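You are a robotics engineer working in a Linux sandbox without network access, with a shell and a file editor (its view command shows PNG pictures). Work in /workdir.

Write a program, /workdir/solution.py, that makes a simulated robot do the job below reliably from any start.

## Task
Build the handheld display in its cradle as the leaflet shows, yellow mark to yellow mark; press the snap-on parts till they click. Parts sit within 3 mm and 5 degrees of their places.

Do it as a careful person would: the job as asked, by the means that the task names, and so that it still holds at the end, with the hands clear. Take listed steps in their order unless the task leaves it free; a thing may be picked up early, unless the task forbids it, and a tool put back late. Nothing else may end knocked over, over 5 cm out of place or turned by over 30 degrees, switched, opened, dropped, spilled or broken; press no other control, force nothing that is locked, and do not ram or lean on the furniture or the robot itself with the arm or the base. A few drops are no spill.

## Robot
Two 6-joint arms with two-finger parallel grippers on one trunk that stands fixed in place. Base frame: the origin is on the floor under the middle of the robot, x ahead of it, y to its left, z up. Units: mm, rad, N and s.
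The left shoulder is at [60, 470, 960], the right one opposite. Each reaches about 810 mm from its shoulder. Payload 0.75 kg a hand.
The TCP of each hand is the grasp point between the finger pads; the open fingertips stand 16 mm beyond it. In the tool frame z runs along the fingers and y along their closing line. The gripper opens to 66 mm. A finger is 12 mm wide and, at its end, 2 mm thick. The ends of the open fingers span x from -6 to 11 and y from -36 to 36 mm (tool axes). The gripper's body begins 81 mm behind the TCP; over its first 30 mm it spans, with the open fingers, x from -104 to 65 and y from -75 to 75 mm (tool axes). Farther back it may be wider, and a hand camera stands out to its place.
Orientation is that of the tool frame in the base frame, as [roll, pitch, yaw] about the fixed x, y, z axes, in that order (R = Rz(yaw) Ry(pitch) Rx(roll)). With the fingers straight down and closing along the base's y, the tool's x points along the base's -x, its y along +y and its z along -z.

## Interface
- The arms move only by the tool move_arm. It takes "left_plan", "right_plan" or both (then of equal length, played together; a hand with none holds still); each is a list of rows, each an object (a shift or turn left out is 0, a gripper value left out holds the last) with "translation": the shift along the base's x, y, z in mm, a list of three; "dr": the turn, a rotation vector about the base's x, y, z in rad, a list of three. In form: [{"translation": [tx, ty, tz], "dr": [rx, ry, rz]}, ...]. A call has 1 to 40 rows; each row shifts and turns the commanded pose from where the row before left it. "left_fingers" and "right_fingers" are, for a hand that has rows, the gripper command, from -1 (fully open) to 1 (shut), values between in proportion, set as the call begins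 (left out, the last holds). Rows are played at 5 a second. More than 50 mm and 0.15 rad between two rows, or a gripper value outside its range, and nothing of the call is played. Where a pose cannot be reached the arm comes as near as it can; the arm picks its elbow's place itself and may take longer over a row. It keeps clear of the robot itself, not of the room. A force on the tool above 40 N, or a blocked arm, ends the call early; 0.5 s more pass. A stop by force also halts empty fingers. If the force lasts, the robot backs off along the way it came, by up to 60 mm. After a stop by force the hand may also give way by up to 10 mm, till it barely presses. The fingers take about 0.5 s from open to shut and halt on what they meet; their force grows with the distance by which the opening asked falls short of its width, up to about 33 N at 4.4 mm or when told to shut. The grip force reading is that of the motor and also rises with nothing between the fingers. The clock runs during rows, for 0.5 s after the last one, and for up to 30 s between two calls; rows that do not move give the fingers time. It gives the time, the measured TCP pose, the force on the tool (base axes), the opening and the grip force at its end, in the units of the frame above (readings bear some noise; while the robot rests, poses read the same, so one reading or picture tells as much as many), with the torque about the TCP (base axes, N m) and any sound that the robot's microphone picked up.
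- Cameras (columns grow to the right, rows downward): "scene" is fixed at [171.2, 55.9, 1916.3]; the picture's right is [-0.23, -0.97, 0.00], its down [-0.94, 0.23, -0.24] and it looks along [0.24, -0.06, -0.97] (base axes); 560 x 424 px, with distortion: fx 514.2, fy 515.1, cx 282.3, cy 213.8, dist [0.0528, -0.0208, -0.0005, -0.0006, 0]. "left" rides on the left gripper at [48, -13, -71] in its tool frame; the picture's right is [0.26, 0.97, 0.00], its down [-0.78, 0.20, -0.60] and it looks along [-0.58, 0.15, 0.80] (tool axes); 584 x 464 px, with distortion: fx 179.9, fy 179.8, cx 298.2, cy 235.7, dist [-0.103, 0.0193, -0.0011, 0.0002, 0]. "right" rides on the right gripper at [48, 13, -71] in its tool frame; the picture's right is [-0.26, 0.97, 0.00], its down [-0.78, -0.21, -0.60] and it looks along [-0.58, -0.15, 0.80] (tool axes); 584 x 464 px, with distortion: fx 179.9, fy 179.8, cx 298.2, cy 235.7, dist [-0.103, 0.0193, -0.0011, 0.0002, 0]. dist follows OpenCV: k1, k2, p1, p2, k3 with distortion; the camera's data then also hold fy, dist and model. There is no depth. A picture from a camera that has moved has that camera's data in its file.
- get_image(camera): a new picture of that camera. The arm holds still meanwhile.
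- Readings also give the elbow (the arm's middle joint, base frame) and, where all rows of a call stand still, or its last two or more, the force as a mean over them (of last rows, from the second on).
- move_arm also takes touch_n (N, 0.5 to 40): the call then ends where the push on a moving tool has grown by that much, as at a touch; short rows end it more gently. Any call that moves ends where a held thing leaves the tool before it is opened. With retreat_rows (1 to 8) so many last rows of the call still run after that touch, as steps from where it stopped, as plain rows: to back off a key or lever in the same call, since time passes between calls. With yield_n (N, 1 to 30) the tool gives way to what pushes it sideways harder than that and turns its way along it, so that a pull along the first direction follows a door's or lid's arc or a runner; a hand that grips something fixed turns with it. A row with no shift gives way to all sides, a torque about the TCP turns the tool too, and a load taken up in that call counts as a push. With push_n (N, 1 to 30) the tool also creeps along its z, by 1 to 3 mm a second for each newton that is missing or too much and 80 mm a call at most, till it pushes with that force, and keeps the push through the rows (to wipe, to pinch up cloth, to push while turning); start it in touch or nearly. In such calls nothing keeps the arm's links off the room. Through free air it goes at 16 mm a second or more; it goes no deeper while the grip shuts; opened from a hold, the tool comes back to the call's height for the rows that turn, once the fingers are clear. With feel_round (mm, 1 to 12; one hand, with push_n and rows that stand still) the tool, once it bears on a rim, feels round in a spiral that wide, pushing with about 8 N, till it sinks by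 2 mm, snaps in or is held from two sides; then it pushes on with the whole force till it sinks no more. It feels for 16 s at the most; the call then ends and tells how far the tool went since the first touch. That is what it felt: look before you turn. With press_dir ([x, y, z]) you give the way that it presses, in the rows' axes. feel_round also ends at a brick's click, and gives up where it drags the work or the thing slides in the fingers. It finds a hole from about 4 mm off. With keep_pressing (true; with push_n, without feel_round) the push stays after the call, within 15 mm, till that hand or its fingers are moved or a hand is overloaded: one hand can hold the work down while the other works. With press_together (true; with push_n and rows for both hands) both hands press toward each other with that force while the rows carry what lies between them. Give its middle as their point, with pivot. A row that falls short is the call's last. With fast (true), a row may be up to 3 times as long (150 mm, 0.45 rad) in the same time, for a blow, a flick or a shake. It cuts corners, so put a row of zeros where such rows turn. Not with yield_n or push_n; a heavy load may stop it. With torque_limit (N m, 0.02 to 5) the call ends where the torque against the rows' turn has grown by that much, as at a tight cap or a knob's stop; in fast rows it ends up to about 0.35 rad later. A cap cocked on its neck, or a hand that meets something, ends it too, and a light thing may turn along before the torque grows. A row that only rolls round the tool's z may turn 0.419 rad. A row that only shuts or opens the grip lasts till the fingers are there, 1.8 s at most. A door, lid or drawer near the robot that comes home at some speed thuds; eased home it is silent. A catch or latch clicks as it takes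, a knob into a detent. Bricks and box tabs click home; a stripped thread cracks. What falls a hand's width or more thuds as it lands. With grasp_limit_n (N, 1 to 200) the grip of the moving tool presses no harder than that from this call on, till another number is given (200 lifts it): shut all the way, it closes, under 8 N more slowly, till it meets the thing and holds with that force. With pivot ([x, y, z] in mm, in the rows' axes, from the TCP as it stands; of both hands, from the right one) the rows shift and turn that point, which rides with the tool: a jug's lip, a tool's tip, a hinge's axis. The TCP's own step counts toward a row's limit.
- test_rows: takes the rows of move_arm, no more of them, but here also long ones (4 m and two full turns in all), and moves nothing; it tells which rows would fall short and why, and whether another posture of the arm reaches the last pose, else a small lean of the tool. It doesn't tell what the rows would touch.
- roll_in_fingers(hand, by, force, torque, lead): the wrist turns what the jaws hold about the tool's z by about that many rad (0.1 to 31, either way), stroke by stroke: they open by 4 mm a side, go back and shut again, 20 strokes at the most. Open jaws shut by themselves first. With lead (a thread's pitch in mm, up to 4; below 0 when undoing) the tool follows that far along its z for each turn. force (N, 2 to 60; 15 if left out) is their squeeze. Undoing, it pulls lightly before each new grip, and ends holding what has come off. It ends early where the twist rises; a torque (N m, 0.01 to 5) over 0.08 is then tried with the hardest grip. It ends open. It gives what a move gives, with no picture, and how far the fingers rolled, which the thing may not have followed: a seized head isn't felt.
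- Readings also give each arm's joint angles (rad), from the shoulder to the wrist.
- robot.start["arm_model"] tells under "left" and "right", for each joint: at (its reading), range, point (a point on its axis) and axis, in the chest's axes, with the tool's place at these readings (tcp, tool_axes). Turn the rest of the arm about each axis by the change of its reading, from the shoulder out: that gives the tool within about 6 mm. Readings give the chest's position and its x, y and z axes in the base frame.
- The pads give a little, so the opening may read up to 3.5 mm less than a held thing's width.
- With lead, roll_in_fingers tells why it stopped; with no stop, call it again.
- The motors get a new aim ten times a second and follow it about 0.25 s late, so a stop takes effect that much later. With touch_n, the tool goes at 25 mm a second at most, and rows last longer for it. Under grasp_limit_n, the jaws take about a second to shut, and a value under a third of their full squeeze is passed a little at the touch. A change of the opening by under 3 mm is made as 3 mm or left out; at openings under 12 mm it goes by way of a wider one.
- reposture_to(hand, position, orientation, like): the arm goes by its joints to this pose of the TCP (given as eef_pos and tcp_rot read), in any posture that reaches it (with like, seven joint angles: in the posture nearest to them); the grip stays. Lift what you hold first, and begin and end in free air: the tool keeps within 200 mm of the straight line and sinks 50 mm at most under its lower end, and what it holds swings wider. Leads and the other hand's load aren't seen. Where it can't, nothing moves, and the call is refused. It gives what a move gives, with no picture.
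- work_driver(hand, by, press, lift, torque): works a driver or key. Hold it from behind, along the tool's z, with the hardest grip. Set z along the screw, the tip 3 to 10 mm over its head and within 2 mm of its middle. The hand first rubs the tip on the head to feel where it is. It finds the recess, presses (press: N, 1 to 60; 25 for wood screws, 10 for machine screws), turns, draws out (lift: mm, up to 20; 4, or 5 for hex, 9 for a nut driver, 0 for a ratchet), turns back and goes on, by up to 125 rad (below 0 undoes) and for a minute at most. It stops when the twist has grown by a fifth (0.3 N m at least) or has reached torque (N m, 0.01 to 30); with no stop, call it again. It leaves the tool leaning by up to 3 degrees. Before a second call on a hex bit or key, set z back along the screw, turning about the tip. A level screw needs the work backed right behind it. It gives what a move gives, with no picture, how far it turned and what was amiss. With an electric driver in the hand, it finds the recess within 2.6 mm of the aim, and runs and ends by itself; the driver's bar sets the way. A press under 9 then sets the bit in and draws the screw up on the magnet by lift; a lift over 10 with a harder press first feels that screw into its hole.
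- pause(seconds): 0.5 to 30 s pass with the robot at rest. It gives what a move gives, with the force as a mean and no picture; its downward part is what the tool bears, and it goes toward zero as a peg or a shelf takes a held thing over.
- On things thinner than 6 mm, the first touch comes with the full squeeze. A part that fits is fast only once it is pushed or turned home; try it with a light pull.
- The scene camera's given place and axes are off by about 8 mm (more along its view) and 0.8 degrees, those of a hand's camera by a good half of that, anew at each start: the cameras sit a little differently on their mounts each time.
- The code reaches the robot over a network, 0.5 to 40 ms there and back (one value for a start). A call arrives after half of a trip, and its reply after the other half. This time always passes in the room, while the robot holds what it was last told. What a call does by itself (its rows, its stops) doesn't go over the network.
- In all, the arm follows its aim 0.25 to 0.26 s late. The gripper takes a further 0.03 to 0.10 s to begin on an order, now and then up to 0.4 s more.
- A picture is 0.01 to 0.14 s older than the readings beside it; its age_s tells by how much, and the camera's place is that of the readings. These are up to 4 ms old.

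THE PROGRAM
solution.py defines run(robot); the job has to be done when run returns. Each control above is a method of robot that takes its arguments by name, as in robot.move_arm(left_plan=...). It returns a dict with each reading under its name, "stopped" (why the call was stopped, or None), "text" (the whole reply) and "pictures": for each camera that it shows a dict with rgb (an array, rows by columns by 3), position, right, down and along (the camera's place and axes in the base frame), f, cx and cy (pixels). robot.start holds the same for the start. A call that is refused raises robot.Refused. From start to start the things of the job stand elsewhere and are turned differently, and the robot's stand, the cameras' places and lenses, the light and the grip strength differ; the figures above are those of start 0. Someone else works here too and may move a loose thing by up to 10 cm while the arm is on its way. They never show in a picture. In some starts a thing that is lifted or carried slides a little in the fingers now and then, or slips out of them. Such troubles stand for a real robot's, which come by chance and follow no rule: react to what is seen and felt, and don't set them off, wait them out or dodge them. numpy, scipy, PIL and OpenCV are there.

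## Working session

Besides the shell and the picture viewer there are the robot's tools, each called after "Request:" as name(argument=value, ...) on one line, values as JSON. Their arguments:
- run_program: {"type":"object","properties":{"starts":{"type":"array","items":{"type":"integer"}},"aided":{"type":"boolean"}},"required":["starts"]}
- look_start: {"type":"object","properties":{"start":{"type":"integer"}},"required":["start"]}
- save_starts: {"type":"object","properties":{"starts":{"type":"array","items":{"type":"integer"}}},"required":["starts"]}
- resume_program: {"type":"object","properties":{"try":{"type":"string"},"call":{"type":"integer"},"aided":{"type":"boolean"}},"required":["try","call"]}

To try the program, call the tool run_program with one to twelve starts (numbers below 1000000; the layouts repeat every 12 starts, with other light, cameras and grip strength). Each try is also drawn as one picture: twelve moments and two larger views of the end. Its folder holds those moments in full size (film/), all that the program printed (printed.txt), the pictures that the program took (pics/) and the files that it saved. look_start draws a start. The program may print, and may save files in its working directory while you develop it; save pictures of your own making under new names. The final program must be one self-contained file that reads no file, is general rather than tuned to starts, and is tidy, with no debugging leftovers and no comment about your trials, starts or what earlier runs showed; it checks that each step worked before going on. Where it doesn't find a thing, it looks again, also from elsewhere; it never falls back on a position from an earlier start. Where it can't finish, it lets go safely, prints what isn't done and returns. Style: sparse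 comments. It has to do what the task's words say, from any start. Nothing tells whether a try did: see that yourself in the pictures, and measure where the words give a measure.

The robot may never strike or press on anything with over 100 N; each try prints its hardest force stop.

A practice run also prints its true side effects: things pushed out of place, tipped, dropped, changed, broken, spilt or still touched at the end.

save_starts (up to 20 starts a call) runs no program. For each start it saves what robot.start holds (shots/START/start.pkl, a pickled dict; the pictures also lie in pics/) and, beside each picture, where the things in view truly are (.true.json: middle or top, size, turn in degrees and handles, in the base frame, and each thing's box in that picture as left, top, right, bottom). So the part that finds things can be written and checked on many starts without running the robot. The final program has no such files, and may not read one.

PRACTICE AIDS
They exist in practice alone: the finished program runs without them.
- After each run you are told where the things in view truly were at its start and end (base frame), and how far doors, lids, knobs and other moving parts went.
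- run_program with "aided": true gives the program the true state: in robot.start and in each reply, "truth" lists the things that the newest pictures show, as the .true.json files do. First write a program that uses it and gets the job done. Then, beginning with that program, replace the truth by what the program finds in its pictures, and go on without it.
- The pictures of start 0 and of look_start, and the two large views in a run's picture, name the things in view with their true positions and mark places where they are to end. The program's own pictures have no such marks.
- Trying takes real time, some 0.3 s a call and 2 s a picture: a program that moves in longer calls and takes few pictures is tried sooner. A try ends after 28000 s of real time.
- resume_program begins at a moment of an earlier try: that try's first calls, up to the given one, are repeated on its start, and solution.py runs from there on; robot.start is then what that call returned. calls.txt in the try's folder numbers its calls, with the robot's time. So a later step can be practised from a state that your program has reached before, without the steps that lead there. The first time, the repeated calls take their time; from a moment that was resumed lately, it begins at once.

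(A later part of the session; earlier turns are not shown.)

```bash
cd /workdir && ls && wc -l src/*.py && cat src/a_head.py src/b_solids.py
```

```text
armfit.py
calib8.py
devlog.py
devtools.py
exp1.py
exp2.py
exp3.py
exp4.py
exp5.py
exp6.py
exp7.py
exp8.py
exp9.py
fing1.py
fing2.py
fing3.py
kin.py
lib.py
m_cover.py
m_rest.py
m_shell.py
mdl.py
pics
plot3.py
plot5.py
r1.py
r2.py
r3.py
r4.py
r5.py
replay.py
runs
shots
solution.py
src
start0
t1.py
t10.py
t11.py
t12.py
t2.py
t3.py
t4.py
t5.py
t6.py
t7.py
t8.py
t9.py
tmp
   90 src/a_head.py
   97 src/b_solids.py
  122 src/c_parts.py
  269 src/d_vision.py
   37 src/e_belief.py
  201 src/f_arm.py
  112 src/g_scene.py
  928 total
"""Assembles the handheld display in its cradle, guided by the two hand cameras."""
from itertools import product

import cv2
import numpy as np
from numpy.lib.stride_tricks import sliding_window_view
from scipy.linalg import block_diag
from scipy.ndimage import gaussian_filter1d
from scipy.spatial import ConvexHull
from scipy.spatial.transform import Rotation

DEG = np.pi / 180
LEVER = np.array([1, 1, 1, 150, 150, 150])


# ---------------------------------------------------------------- poses (4 x 4, mm)

def pose(p=(0, 0, 0), rot=None):
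    T = np.eye(4)
    T[:3, 3] = p
    if rot is not None:
        T[:3, :3] = rot
    return T


def rotation(v):
    return cv2.Rodrigues(np.asarray(v, float))[0]


def twist(d):
    return pose(d[:3], rotation(d[3:]))


def untwist(T):
    return np.r_[T[:3, 3], Rotation.from_matrix(T[:3, :3]).as_rotvec()]


def gap(A, B):
    """The shift and the turn from A to B, in the base's axes."""
    return np.r_[B[:3, 3] - A[:3, 3], Rotation.from_matrix(B[:3, :3] @ A[:3, :3].T).as_rotvec()]


def inv(T):
    return pose(-T[:3, :3].T @ T[:3, 3], T[:3, :3].T)


def apply(T, pts):
    return np.asarray(pts, float) @ T[:3, :3].T + T[:3, 3]


def flat(x, y, z, yaw=0.0):
    return pose((x, y, z), rotation((0, 0, yaw)))


def leaning(heading, lean):
    """Tool axes with the camera's side towards `heading` and the fingers leaning that way by `lean`."""
    return rotation((0, 0, heading)) @ rotation((0, np.pi - lean, 0)) @ rotation((0, 0, np.pi))


def yaw_of(T):
    return np.arctan2(T[1, 0] - T[0, 1], T[0, 0] + T[1, 1])


def tilt_of(T):
    return np.arccos(np.clip(T[2, 2], -1, 1))


def shifted(T, d):
    return pose(T[:3, 3] + d, T[:3, :3])


def wrap(a, period=2 * np.pi):
    return (a + period / 2) % period - period / 2


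def norm(v):
    return np.linalg.norm(v, axis=-1)


def adjoint(T):
    """Carries a twist from the frame T to the frame that T is given in."""
    R, (x, y, z) = T[:3, :3], T[:3, 3]
    return np.block([[R, np.array([[0, -z, y], [z, 0, -x], [-y, x, 0]]) @ R], [np.zeros((3, 3)), R]])


def root(covariance):
    values, vectors = np.linalg.eigh(covariance)
    return vectors * np.sqrt(np.maximum(values, 0))


# ---------------------------------------------------------------- solid models

class Solid:
    """A convex body, less the convex bodies in `cuts`."""

    def __init__(self, pts, colour=None, cuts=(), edges=True):
        self.pts, self.cuts, self.has_edges = np.asarray(pts, float), cuts, edges
        self.colour = None if colour is None else np.asarray(colour, float)
        hull = ConvexHull(self.pts)
        eq = hull.equations
        face = (np.abs((eq[:, None] - eq[None]) * [1, 1, 1, 0.02]).max(2) < 2e-3).argmax(1)
        self.planes = eq[np.unique(face)]
        self.centre = (self.pts.min(0) + self.pts.max(0)) / 2
        self.radius = norm(self.pts - self.centre).max()
        self.edges = sorted((*sorted(np.delete(tri, k)), eq[i, :3].tolist(), eq[j, :3].tolist())
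                            for i, tri in enumerate(hull.simplices) for k, j in enumerate(hull.neighbors[i])
                            if face[i] < face[j])

    def span(self, origin, rays):
        """Where each ray enters and leaves, and the faces there."""
        slope = rays @ self.planes[:, :3].T
        slope[slope == 0] = 1e-12
        t = -(self.planes[:, :3] @ origin + self.planes[:, 3]) / slope
        near, far = np.where(slope < 0, t, -np.inf), np.where(slope > 0, t, np.inf)
        i, j, k = near.argmax(1), far.argmin(1), np.arange(len(rays))
        return near[k, i], far[k, j], self.planes[i, :3], self.planes[j, :3]

    def hit(self, origin, rays):
        t, leave, normal, _ = self.span(origin, rays)
        colour = np.tile(self.colour, (len(rays), 1))
        spans = [cut.span(origin, rays) for cut in self.cuts]
        for _ in range(min(len(spans), 2)):
            for cut, (t0, t1, _, n1) in zip(self.cuts, spans):
                inside = (t0 <= t + 1e-6) & (t1 > t)
                t[inside], normal[inside] = t1[inside], -n1[inside]
                colour[inside] = self.colour if cut.colour is None else cut.colour
        return np.where((t < leave) & (t > 0), t, np.inf), normal, colour


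class Shape:
    """Solids in one frame, with points along their edges. The first solid is the main one."""

    def __init__(self, solids, step=2.5, glossy=False):
        self.solids, self.face, self.glossy, rows = solids, solids[0].pts[:, 2].max(), glossy, []
        for body in [b for s in solids for b in (s, *s.cuts) if b.has_edges]:
            for i, j, n0, n1 in body.edges:
                a, d = body.pts[i], body.pts[j] - body.pts[i]
                count = max(1, int(norm(d) / step + 0.37))
                rows += [[*(a + d * (k + 0.5) / count), *(d / count), *n0, *n1] for k in range(count)]
        rows = np.array(rows).reshape(-1, 4, 3)
        self.pts, self.along, self.n0, self.n1 = rows.transpose(1, 0, 2)
        self.sharp = (self.n0 * self.n1).sum(1) < 0.8
        self.corners = np.vstack([s.pts for s in solids])
        self.low, self.high = self.corners.min(0), self.corners.max(0)


def loft(*layers):
    return [(x, y, z) for outline, z in layers for x, y in outline]


def rect(length, width, x=0.0, y=0.0, corner=0.0):
    a, b = length / 2, width / 2
    if not corner:
        return [(x + sx * a, y + sy * b) for sx in (-1, 1) for sy in (-1, 1)]
    return [(x + sx * (a - corner + corner * np.cos(t)), y + sy * (b - corner + corner * np.sin(t)))
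            for sx in (-1, 1) for sy in (-1, 1) for t in np.linspace(0, np.pi / 2, 4)]


def disc(diameter, x=0.0, y=0.0):
    n = 12 if diameter < 10 else 20 if diameter < 25 else 32
    r = diameter / 2 / np.cos(0.8 * np.pi / n)
    return [(x + r * np.cos(t), y + r * np.sin(t)) for t in np.arange(n) * 2 * np.pi / n]


def slab(outline, z0, z1, colour=None, cuts=(), edges=True):
    return Solid(loft((outline, z0), (outline, z1)), colour, cuts, edges)


def cast(scene, origin, rays):
    """Depth, shaded colour and index in `scene` (-1: the bench) along unit rays."""
    depth = np.where(rays[:, 2] < -1e-3, (BENCH_Z - origin[2]) / np.minimum(rays[:, 2], -1e-3), 1e6)
    colour, owner = np.tile(np.array(BENCH, float), (len(rays), 1)), np.full(len(rays), -1)
    for index, (shape, T) in enumerate(scene):
        o, local = apply(inv(T), origin), rays @ T[:3, :3]
        for solid in shape.solids:
            v = solid.centre - o
            reach = v @ v - solid.radius ** 2
            near = np.flatnonzero(local @ v > np.sqrt(reach)) if reach > 0 else np.arange(len(rays))
            if len(near):
                t, normal, albedo = solid.hit(o, local[near])
                first = t < depth[near]
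                k = near[first]
                depth[k], owner[k] = t[first], index
                colour[k] = albedo[first] * (0.6 + 0.4 * np.maximum(normal[first] @ T[2, :3], 0))[:, None]
    return depth, colour, owner
```

```bash
cd /workdir && cat src/c_parts.py src/d_vision.py
```

```text
# ---------------------------------------------------------------- the parts (x towards the yellow end, foot at z = 0)

BENCH_Z = 740.0
BENCH, FOAM, PINK = (45, 135, 125), (68, 68, 73), (240, 170, 190)
WHITE, YELLOW, RED, BLACK = (245, 245, 240), (238, 212, 70), (228, 85, 82), (15, 15, 15)
SIDES = (-1, 1)
POSTS = [(60 * i, 15 * j) for i in SIDES for j in SIDES]


def guide(length, width, x, y, z0, z1, z2):
    """A white bar with a roof."""
    ridge = rect(length, 0.2, x, y) if length > width else rect(0.2, width, x, y)
    return Solid(loft((rect(length, width, x, y), z0), (rect(length, width, x, y), z1), (ridge, z2)), WHITE)


def cradle_shape():
    return Shape([slab(rect(196.4, 103.5), 0, 8.4, (180, 190, 195)), slab(rect(10, 40, 91.2), 8.4, 8.6, YELLOW),
                  *(guide(7, 43.5, 79.6 * i, 0, 8.4, 13.8, 18.8) for i in SIDES),
                  *(guide(27, 7, 57 * i, 33.15 * j, 8.4, 13.8, 18.8) for i in SIDES for j in SIDES),
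                  *(slab(disc(8.3, 90.5 * i, 44.3 * j), 8.4, 8.7, (110, 115, 120)) for i in SIDES for j in SIDES)])


def shell_shape():
    grey, dark = (105, 113, 122), (70, 76, 85)
    return Shape([
        slab(rect(150, 57.7, corner=4), 0.5, 12.8, grey, [slab(rect(144.4, 52, corner=1.5), 3.1, 12.81)]),
        slab(disc(35, 30.2), 3.1, 6.5, (95, 105, 115), [slab(disc(29.4, 30.2), 3.09, 6.51, dark)]),
        slab(rect(6.2, 24.3, 2.2), 3.1, 3.2, RED), slab(rect(3, 24, 74), 8, 14.4, YELLOW),
        *(Solid(loft((disc(4.7, *p), 3.1), (disc(4.7, *p), 21.5), (disc(3, *p), 24)), (105, 90, 25)) for p in POSTS),
        *(slab(rect(2.3, 18, x), 3.1, 5.3, grey) for x in (7, -46.8)),
        *(slab(rect(10, 2.3, x, 18.9 * j), 3.1, 5.3, grey) for x in (0, -40) for j in SIDES),
        *(slab(rect(1.7, 44.5, 71.5 * i), 3.1, 15.2, dark) for i in SIDES),
        *(slab(rect(23.7, 1.7, 58 * i, 25.1 * j), 3.1, 15.2, dark) for i in SIDES for j in SIDES)])


def board_shape():
    steel = (185, 190, 190)
    keys = [body for y in (-16, 0, 16) for body in (
        slab(rect(8, 8, 27, y), 1.6, 7.5, steel), slab(disc(6.6, 27, y), 7.5, 19.7, (45, 45, 48)),
        slab(disc(4.5, 27, y), 19.7, 24.4, WHITE))]
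    return Shape([
        slab(rect(137, 46), 0, 1.6, (58, 140, 85), [slab(disc(5.6, *p), -0.01, 1.61) for p in POSTS]),
        *(guide(2.7, 16, x, 0, 1.6, 4, 6.2) for x in (-50.3, 10.3)),
        *(guide(12, 2.7, x, 17.5 * j, 1.6, 4, 6.2) for x in (-40, 0) for j in SIDES),
        slab(rect(14, 14, -30), 1.6, 1.7, (75, 75, 80)), *keys, slab(rect(14, 12, 54), 1.6, 9.3, steel),
        slab(disc(8.5, 54), 9.3, 19.2, (110, 140, 130)), slab(disc(4.4, 54), 19.2, 28.6, (150, 160, 160))])


def frame_shape():
    notches = [slab(rect(21.4, 6.72, 0, 19.65 * j), 3.19, 11.81) for j in SIDES]
    return Shape([slab(rect(68, 46), 3.2, 11.8, WHITE, [slab(rect(59.2, 41.2), 5.5, 11.81), *notches]),
                  slab(rect(56, 31), 0, 3.2, WHITE)])


def bezel_shape():
    return Shape([slab(rect(72.4, 50.4), 4, 5, (135, 150, 155), [slab(rect(54, 35), 3.99, 5.01)]),
                  slab(rect(72.4, 50.4), 0, 4, (80, 85, 90), [slab(rect(70, 48), -0.01, 4.01)])])


def cover_shape():
    holes = [disc(11.6, 54), rect(54, 35, -20), *(disc(9.6, 27, y) for y in (-16, 0, 16))]
    return Shape([slab(rect(150, 58), 0, 22, (242, 180, 90), [
        *(slab(hole, 19.9, 22.01) for hole in holes), slab(rect(145, 53), -0.01, 20, (90, 60, 30), edges=False)])])


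def finger_shape(side):
    def across(x, z):
        return [(x, side * (-0.1 + (16 - z) * 0.0918), z), (x, side * (1.94 + (16 - z) * 0.405), z)]

    wedge = [p for x, z in ((4.3, 16), (-5.4, 16), (16.1, -40), (14, -50), (-28.2, -50)) for p in across(x, z)]
    knuckle = [(x, side * y, z) for x, z in disc(18.3, 14.6, -49.8) for y in (6.5, 24.9 - (z + 49.8) / 10)]
    heel = [(x, side * y, z) for y in (5.5, 25)
            for x, z in ((-27.5, -47), (-29.6, -54.5), (-27, -57), (-21, -58.8), (15, -58.8), (15, -47))]
    stem = [(x, side * y, z) for x in (-22, 14) for y in (6.7, 26) for z in (-55, -85)]
    return Shape([Solid(np.add(pts, (3.1, 0, 0.5)), BLACK, edges=sharp)
                  for pts, sharp in ((wedge, True), (knuckle, True), (heel, False), (stem, False))], 1.5)


def cap_shape(colour):
    return Shape([slab(disc(12.8), 0, 12, colour)], 1.5)


SHAPES = {
    "cradle": cradle_shape(),
    "shell": shell_shape(),
    "speaker": Shape([slab(disc(27.7), 0, 9.9, (160, 180, 180)), slab(disc(25), 9.9, 10, (72, 75, 78))]),
    "battery": Shape([slab(rect(44, 33.5, -2.8), 0, 9.8, (90, 145, 230)), slab(rect(5.6, 33.5, 22), 0, 9.8, RED)]),
    "spacer": Shape([slab(disc(12), 0, 13, WHITE, [slab(disc(5.5), -0.01, 13.01, (110, 110, 110))])], 1.5),
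    "board": board_shape(),
    "frame": frame_shape(),
    "light guide": Shape([slab(rect(58, 40), 0, 3, (190, 230, 245))]),
    "diffuser": Shape([slab(rect(58, 40), 0, 1, WHITE)]),
    "screen": Shape([slab(rect(58, 40), 0, 2, (38, 42, 46)), slab(rect(4.2, 28.4, -26.9), 2, 2.2, (215, 160, 50))],
                    glossy=True),
    "bezel": bezel_shape(),
    "cover": cover_shape(),
    "red cap": cap_shape(RED),
    "yellow cap": cap_shape(YELLOW),
    "green cap": cap_shape((80, 185, 110)),
    "knob": Shape([slab(disc(21.5), 0, 15.9, (35, 37, 42)), slab(disc(21.4), 15.9, 16, (70, 70, 75))], 1.5),
}
FINGERS = [finger_shape(side) for side in SIDES]


def rest(pedestal=None, height=0):
    """What lies right under a part that waits on a foam holder."""
    solids = [slab(rect(190, 120) if pedestal else rect(60, 60), -height - 5, -height, FOAM, edges=False)]
    if pedestal:
        solids.append(slab(rect(*pedestal), -height, 4 if height < 12 else 0, PINK))
    return [(Shape([*solids, slab(rect(1, 1), -height - 3, -height - 2, FOAM)]), np.eye(4))]


# for each part: the height of its foot while it waits, what it waits on, and the turn after which it looks alike
WAITING = {
    "cradle": (740, [], 2 * np.pi), "shell": (740, [], 2 * np.pi), "cover": (740, [], 2 * np.pi),
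    "battery": (740, [], 2 * np.pi), "speaker": (740, [], 0),
    "board": (757, rest((120, 34), 12), 2 * np.pi), "frame": (757, rest((56, 34), 12), np.pi),
    "light guide": (757, rest((46, 28), 12), np.pi), "diffuser": (757, rest((46, 28), 12), np.pi),
    "screen": (757, rest((46, 28), 12), 2 * np.pi), "bezel": (753, rest((60, 38), 8), np.pi),
    **{kind: (746, rest(), 0) for kind in ("spacer", "red cap", "yellow cap", "green cap", "knob")}}


# ---------------------------------------------------------------- fitting models to pictures

class View:
    """A picture, its lens and the best known pose of its camera."""
    lenses = {}

    def __init__(self, picture):
        self.rgb = np.asarray(picture["rgb"], np.float32)
        self.f = np.array([picture["f"], picture.get("fy", picture["f"])])
        self.c = np.array([picture["cx"], picture["cy"]])
        self.dist = np.array(picture.get("dist", [0] * 5), float)
        self.size = np.array(self.rgb.shape[1::-1])
        axes = np.array([picture["right"], picture["down"], picture["along"]], float).T
        self.T = pose(picture["position"], Rotation.from_matrix(axes).as_matrix())
        self.blurred = {}

    def pixels(self, q):
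        z = np.maximum(q[..., 2], 0.2 * norm(q[..., :2]) + 1e-6)
        x, y = q[..., 0] / z, q[..., 1] / z
        k1, k2, p1, p2, k3 = self.dist
        r = x * x + y * y
        gain = 1 + r * (k1 + r * (k2 + r * k3))
        return np.stack([x * gain + 2 * p1 * x * y + p2 * (r + 2 * x * x),
                         y * gain + 2 * p2 * x * y + p1 * (r + 2 * y * y)], -1) * self.f + self.c

    def project(self, pts):
        return self.pixels(apply(inv(self.T), pts))

    def rays(self, uv):
        key = (*self.f, *self.c, *self.dist)
        if key not in self.lenses:
            grid = np.stack(np.meshgrid(*map(np.arange, self.size)), -1).reshape(-1, 1, 2).astype(np.float32)
            K = np.array([[self.f[0], 0, self.c[0]], [0, self.f[1], self.c[1]], [0, 0, 1]])
            xy = cv2.undistortPointsIter(grid, K, self.dist, None, None, (cv2.TERM_CRITERIA_COUNT, 30, 0))
            self.lenses[key] = xy.reshape(*self.size[::-1], 2)
        xy = lookup(self.lenses[key], uv).astype(float)
        d = np.concatenate([xy, np.ones_like(xy[..., :1])], -1) @ self.T[:3, :3].T
        return d / norm(d)[..., None]

    def shows(self, uv, margin=3):
        """The gripper's body may fill the lowest fifth of a picture."""
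        return ((uv > margin) & (uv < self.size * [1, 0.8] - 1 - margin)).all(-1)

    def image(self, scale):
        if scale not in self.blurred:
            self.blurred[scale] = cv2.GaussianBlur(self.rgb, (0, 0), 0.6 * scale) if scale > 1 else self.rgb
        return self.blurred[scale]


def lookup(image, uv):
    pts = np.asarray(uv, np.float32).reshape(-1, 2)
    padded = np.vstack([pts, np.zeros((1024 - len(pts) % 1024, 2), np.float32)]).reshape(-1, 1024, 2)
    out = cv2.remap(image, padded, None, cv2.INTER_LINEAR, borderMode=cv2.BORDER_REPLICATE)
    return out.reshape(-1, *image.shape[2:])[:len(pts)].reshape(*np.shape(uv)[:-1], *image.shape[2:])


class Edges:
    """The visible edge points of the bodies in `group`, each with the colour profile expected across it."""
    TAPS = np.arange(-3.25, 3.3, 0.5)

    def __init__(self, view, group, others=(), scale=1, most=900):
        self.view, self.scale, eye = view, scale, view.T[:3, 3]
        parts = []
        for index, (shape, T) in enumerate(group):
            sight = shape.pts - apply(inv(T), eye)
            k = np.flatnonzero(shape.sharp | ((shape.n0 * sight).sum(1) * (shape.n1 * sight).sum(1) < 0))
            parts.append(np.c_[apply(T, shape.pts[k]), shape.along[k] @ T[:3, :3].T, np.full(len(k), index), k])
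        parts = np.vstack(parts)
        parts = parts[view.shows(view.project(parts[:, :3]), 4 * scale)]
        scene = [*group, *others]
        sight = parts[:, :3] - eye
        parts = parts[cast(scene, eye, sight / norm(sight)[:, None])[0] > norm(sight) - 0.7]
        uv = view.project(parts[:, :3])
        tangent = (view.project(parts[:, :3] + 0.01 * parts[:, 3:6]) - uv) * 100
        length = norm(tangent) + 1e-6
        spacing = max(2.0 * scale, length.sum() / most)
        keep = np.diff(np.cumsum(np.minimum(length / spacing, 1)) // 1, prepend=0) > 0
        parts, uv, tangent = parts[keep], uv[keep], (tangent / length[:, None])[keep]
        normal = tangent[:, ::-1] * [1, -1]

        taps = uv[:, None] + normal[:, None] * self.TAPS[:, None] * scale
        depth, colour, owner = cast(scene, eye, view.rays(taps).reshape(-1, 3))
        depth, owner = depth.reshape(-1, 14), owner.reshape(-1, 14)
        far = norm(parts[:, :3] - eye)[:, None]
        own = ((owner == parts[:, 6:7]) & (np.abs(depth - far) < 0.03 * scale * far))[:, 6:8].any(1)
        covered = ((owner >= len(group)) & (depth < far - 1)).any(1) | ~view.shows(taps, 0).all(1)
        colour = colour.reshape(-1, 14, 3)
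        step = norm(colour[:, 7] - colour[:, 6])
        slope = gaussian_filter1d(np.diff(colour, axis=1), 1.7, axis=1, mode="constant")
        k = own & ~covered & (step > 8)
        self.pts, self.source = parts[k, :3], parts[k, 6:].astype(int)
        self.uv, self.normal, self.tangent, self.slope = uv[k], normal[k], tangent[k], slope[k]
        self.contrast = np.sqrt((self.slope ** 2).sum((1, 2)))
        self.weight = self.contrast / (self.contrast + 25)

    def response(self, reach):
        """How well each profile matches the picture at shifts of half a scaled pixel, within +-reach steps."""
        along = np.arange(-reach - 6.5, reach + 7) * 0.5 * self.scale
        line = self.uv[:, None] + self.normal[:, None] * along[:, None]
        image = self.view.image(self.scale)
        seen = sum(lookup(image, line + self.tangent[:, None] * k * self.scale) for k in (-0.8, 0, 0.8)) / 3
        seen = sliding_window_view(np.diff(seen, axis=1), 13, axis=1)
        window = np.exp(-0.5 * (np.arange(-6, 7) / 4.0) ** 2).astype(np.float32)
        match = np.einsum("nscw,nwc->ns", seen, (self.slope * window[:, None]).astype(np.float32))
        energy = np.einsum("nscw,w->ns", seen * seen, window)
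        expected = np.sqrt(np.einsum("nwc,w->n", self.slope ** 2, window))[:, None]
        match = match / expected / np.sqrt(energy + 4 + (0.2 * expected) ** 2)
        return np.where(self.view.shows(line[:, 6:-7], 0), match, 0)

    def jacobian(self, frame):
        """Pixels across each edge for a small twist of the group in `frame`."""
        local = apply(inv(frame), self.pts)
        steps = np.diag([0.01] * 3 + [1e-4] * 3)
        return np.stack([((self.view.project(apply(frame @ twist(d), local)) - self.uv) * self.normal).sum(1) / d.sum()
                         for d in steps], 1)


def peaks(table, centre, width):
    """Per row: place (in steps from the middle) and height of the best peak near `centre`."""
    reach = table.shape[1] // 2
    steps = np.arange(-reach, reach + 1)
    is_peak = np.zeros(table.shape, bool)
    is_peak[:, 1:-1] = (table[:, 1:-1] >= table[:, :-2]) & (table[:, 1:-1] > table[:, 2:])
    best = np.where(is_peak, table * np.exp(-0.5 * ((steps - centre[:, None]) / width) ** 2), 0).argmax(1)
    best, rows = np.clip(best, 1, 2 * reach - 1), np.arange(len(table))
    a, b, c = table[rows, best - 1], table[rows, best], table[rows, best + 1]
    return (best - reach + np.clip(0.5 * (a - c) / np.minimum(a - 2 * b + c, -1e-6), -1, 1),
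            np.where(is_peak[rows, best], np.maximum(b, 0), 0))


def search(table, J, weight, spread):
    """The twist within the prior `spread` that puts most edges on a response."""
    reach, rows, rng = table.shape[1] // 2, np.arange(len(table)), np.random.default_rng(0)
    gain = np.pad(np.maximum(table, 0) ** 2 * weight[:, None], ((0, 0), (1, 1))) / weight.sum()
    gain, J = gaussian_filter1d(gain, 1.0, axis=1), (J @ spread).astype(np.float32)
    best = np.zeros((1, 6))
    for width in (1.1, 0.45, 0.2, 0.08):
        trial = np.vstack([best, best[rng.integers(len(best), size=1200)] + width * rng.standard_normal((1200, 6))])
        index = np.clip(np.rint(trial.astype(np.float32) @ J.T).astype(int) + reach + 1, 0, 2 * reach + 2)
        best = trial[np.argsort(0.004 * (trial ** 2).sum(1) - gain[rows, index].sum(1))[:12]]
    return spread @ best[0]


class Fit:
    """Moves `group` as one body till its edges lie on the picture's.

    `doubt` is the covariance of a twist in `frame` beforehand. The picture alone says: info @ twist = pull.
    """

    def __init__(self, view, group, frame, doubt, others=()):
        doubt = doubt + np.diag([1e-4] * 3 + [1e-8] * 3)
        prior, spread = np.linalg.inv(doubt), root(doubt)
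        self.frame, self.score, self.count = frame, 0.0, 0
        play = norm(spread[:3]).max() * view.f[0] / norm(frame[:3, 3] - view.T[:3, 3])
        size = np.ptp(view.project(np.vstack([apply(T, s.corners) for s, T in group])), axis=0).min()
        scales = (4, 2, 1, 1) if play > 6 and size > 60 else (2, 1, 1) if play > 1.5 and size > 25 else (1, 1)
        for stage, scale in enumerate(scales):
            move = self.frame @ inv(frame)
            edges = Edges(view, [(s, move @ T) for s, T in group], others, scale, 350 if scale > 1 else 800)
            self.count = len(edges.pts)
            if self.count < 5:
                self.score = 0.0
                break
            J = edges.jacobian(self.frame) * 2 / scale
            reach = int(np.clip(2.6 * norm(J @ spread).max(), 8, 40)) if stage == 0 else 8
            table = edges.response(reach)
            if group[0][0].glossy:
                table = np.maximum(table, -0.75 * table)
            d = search(table, J, edges.weight, spread) if stage == 0 else np.zeros(6)
            so_far = untwist(inv(frame) @ self.frame)
            trust = min(1.0, 60 / self.count)
            for width in (3.0, 2.5, 2.0, 1.5, 1.5):
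                at, height = peaks(table, J @ d, 1.5 * width)
                w = edges.weight * height ** 2 / (1 + ((at - J @ d) / width) ** 2) ** 2
                self.info = (J.T * w) @ J * trust
                d = np.linalg.solve(self.info + prior, (J.T * w) @ at * trust - prior @ so_far)
            self.frame = self.frame @ twist(d)
            self.pull = (self.info + prior) @ untwist(inv(frame) @ self.frame)
            self.edges, self.miss, self.used = edges, (at - J @ d) * scale / 2, w
            self.agree = height * np.exp(-0.5 * (self.miss / (0.9 * scale)) ** 2)
            self.score = float(self.agree @ edges.weight / edges.weight.sum())


def tint(rgb):
    rgb = np.asarray(rgb, float) + 15
    return rgb / rgb.sum(-1, keepdims=True) - 1 / 3


def colours(view, shape, T, others):
    """Seen and expected colours at points on a body, and which points lie on it and which beside it."""
    uv = view.project(apply(T, shape.corners))
    low, high = uv.min(0), uv.max(0)
    uv = np.stack(np.meshgrid(*np.linspace(low - 4, high + 4, 40).T), -1).reshape(-1, 2)
    uv = uv[view.shows(uv)]
    _, expected, owner = cast([(shape, T), *others], view.T[:3, 3], view.rays(uv))
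    return lookup(view.rgb, uv), expected, owner == 0, (owner != 0) & (expected.max(1) > 20)


def likeness(view, shape, T, others):
    seen, expected, on, beside = colours(view, shape, T, others)
    if on.sum() < 60:
        return 0.0
    light = np.log((seen.sum(1) + 60) / (expected.sum(1) + 60))
    seen, expected = tint(seen), tint(expected)
    strength = np.clip((seen * expected).sum(1) / (norm(expected) ** 2 + 1e-6), 0.55, 1.4)
    match = np.exp(-(norm(seen - strength[:, None] * expected) / 0.07) ** 2 - (light / 0.9) ** 2)
    _, hue, share = np.unique(np.rint(expected[on] * 7) @ (1, 10, 100), return_inverse=True, return_counts=True)
    return np.average(match[on], weights=share[hue] ** -0.6) * (0.5 + 0.5 * match[beside].sum() / max(beside.sum(), 1))


def slopes(image):
    """Colour gradients along x and y, of unit length where they are strong."""
    image = cv2.GaussianBlur(np.asarray(image, np.float32), (0, 0), 1.0)
    gx, gy = cv2.Sobel(image, -1, 1, 0, scale=1 / 8), cv2.Sobel(image, -1, 0, 1, scale=1 / 8)
    size = np.sqrt((gx * gx + gy * gy).sum(2, keepdims=True) + 12)
    return gx / size, gy / size


def sketch(bodies, eye, centre, cells):
    """The colours that `eye` would see through a level grid round `centre`."""
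    rays = np.stack([*np.meshgrid(cells, cells), np.zeros((len(cells),) * 2)], -1).reshape(-1, 3) + centre - eye
    return cast(bodies, eye, rays / norm(rays)[:, None])[1].reshape(len(cells), -1, 3).astype(np.float32)


TS={}
def sightings(view, shape, foot, ground, period, count):
    """The flat poses at which the body best matches the picture, laid out on the plane of the body's top."""
    radius, eye, top = norm(shape.corners[:, :2]).max(), view.T[:3, 3], foot + shape.face
    step = float(np.clip(radius / 14, 1.3, 4))
    half, reach = int(radius / step) + (4 if period else 9), 1.1 * (eye[2] - top) + radius
    cells, span = np.arange(-half, half + 1) * step, np.arange(-reach - 8 * step, reach + 8 * step, step)
    pts = np.stack([*np.meshgrid(eye[0] + span, eye[1] + span), np.full((len(span),) * 2, top)], -1)
    uv, mask = view.project(pts), np.ones(view.rgb.shape[:2], np.float32)
    for solid, U in ((solid, U) for s, U in view.fingers for solid in s.solids):
        cv2.fillConvexPoly(mask, cv2.convexHull(view.project(apply(U, solid.pts)).astype(np.int32)), 0)
    clear = (view.shows(uv) * lookup(cv2.erode(mask, np.ones((9, 9))), uv))[..., None]
    seen = [g * clear for g in slopes(lookup(view.image(2 if step > 2 else 1), uv))]
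    pts = pts[half:-half, half:-half]
    best, turn = np.zeros(pts.shape[:2], np.float32), np.zeros(pts.shape[:2])

    def match(plan, rows, columns):
        model = slopes(plan)
        window = np.s_[rows[0]:rows[-1] + len(cells), columns[0]:columns[-1] + len(cells)]
        return (sum(cv2.matchTemplate(a[window], b, cv2.TM_CCORR) for a, b in zip(seen, model))
                / (np.square(model).sum() + 10))

    def bodies(x, y):
        return [(shape, flat(x, y, foot)), *((s, flat(x, y, foot) @ U) for s, U in ground)]

    everywhere = np.arange(len(pts))
    if period:
        plan = sketch(bodies(0, 0), np.array([0, 0, top + 3000]), (0, 0, top), cells)
        for yaw in np.arange(0, period, 2 * step / radius):
            M = cv2.getRotationMatrix2D((half, half), -yaw / DEG, 1)
            score = match(cv2.warpAffine(plan, M, plan.shape[:2], borderMode=cv2.BORDER_REPLICATE), *[everywhere] * 2)
            best, turn = np.maximum(best, score), np.where(score > best, yaw, turn)
    else:
        for rows, columns in product(np.array_split(everywhere, 6), repeat=2):
            centre = pts[rows[len(rows) // 2], columns[len(columns) // 2]]
            best[np.ix_(rows, columns)] = match(sketch(bodies(*centre[:2]), eye, centre, cells), rows, columns)
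    found = []
    for _ in range(count):
        row, column = np.unravel_index(best.argmax(), best.shape)
        if best[row, column] > 0.15:
            found.append(flat(*pts[row, column, :2], foot, turn[row, column]));TS[found[-1].tobytes()]=best[row,column]
        cv2.circle(best, (int(column), int(row)), int(0.6 * radius / step) + 3, 0, -1)
    return found
```

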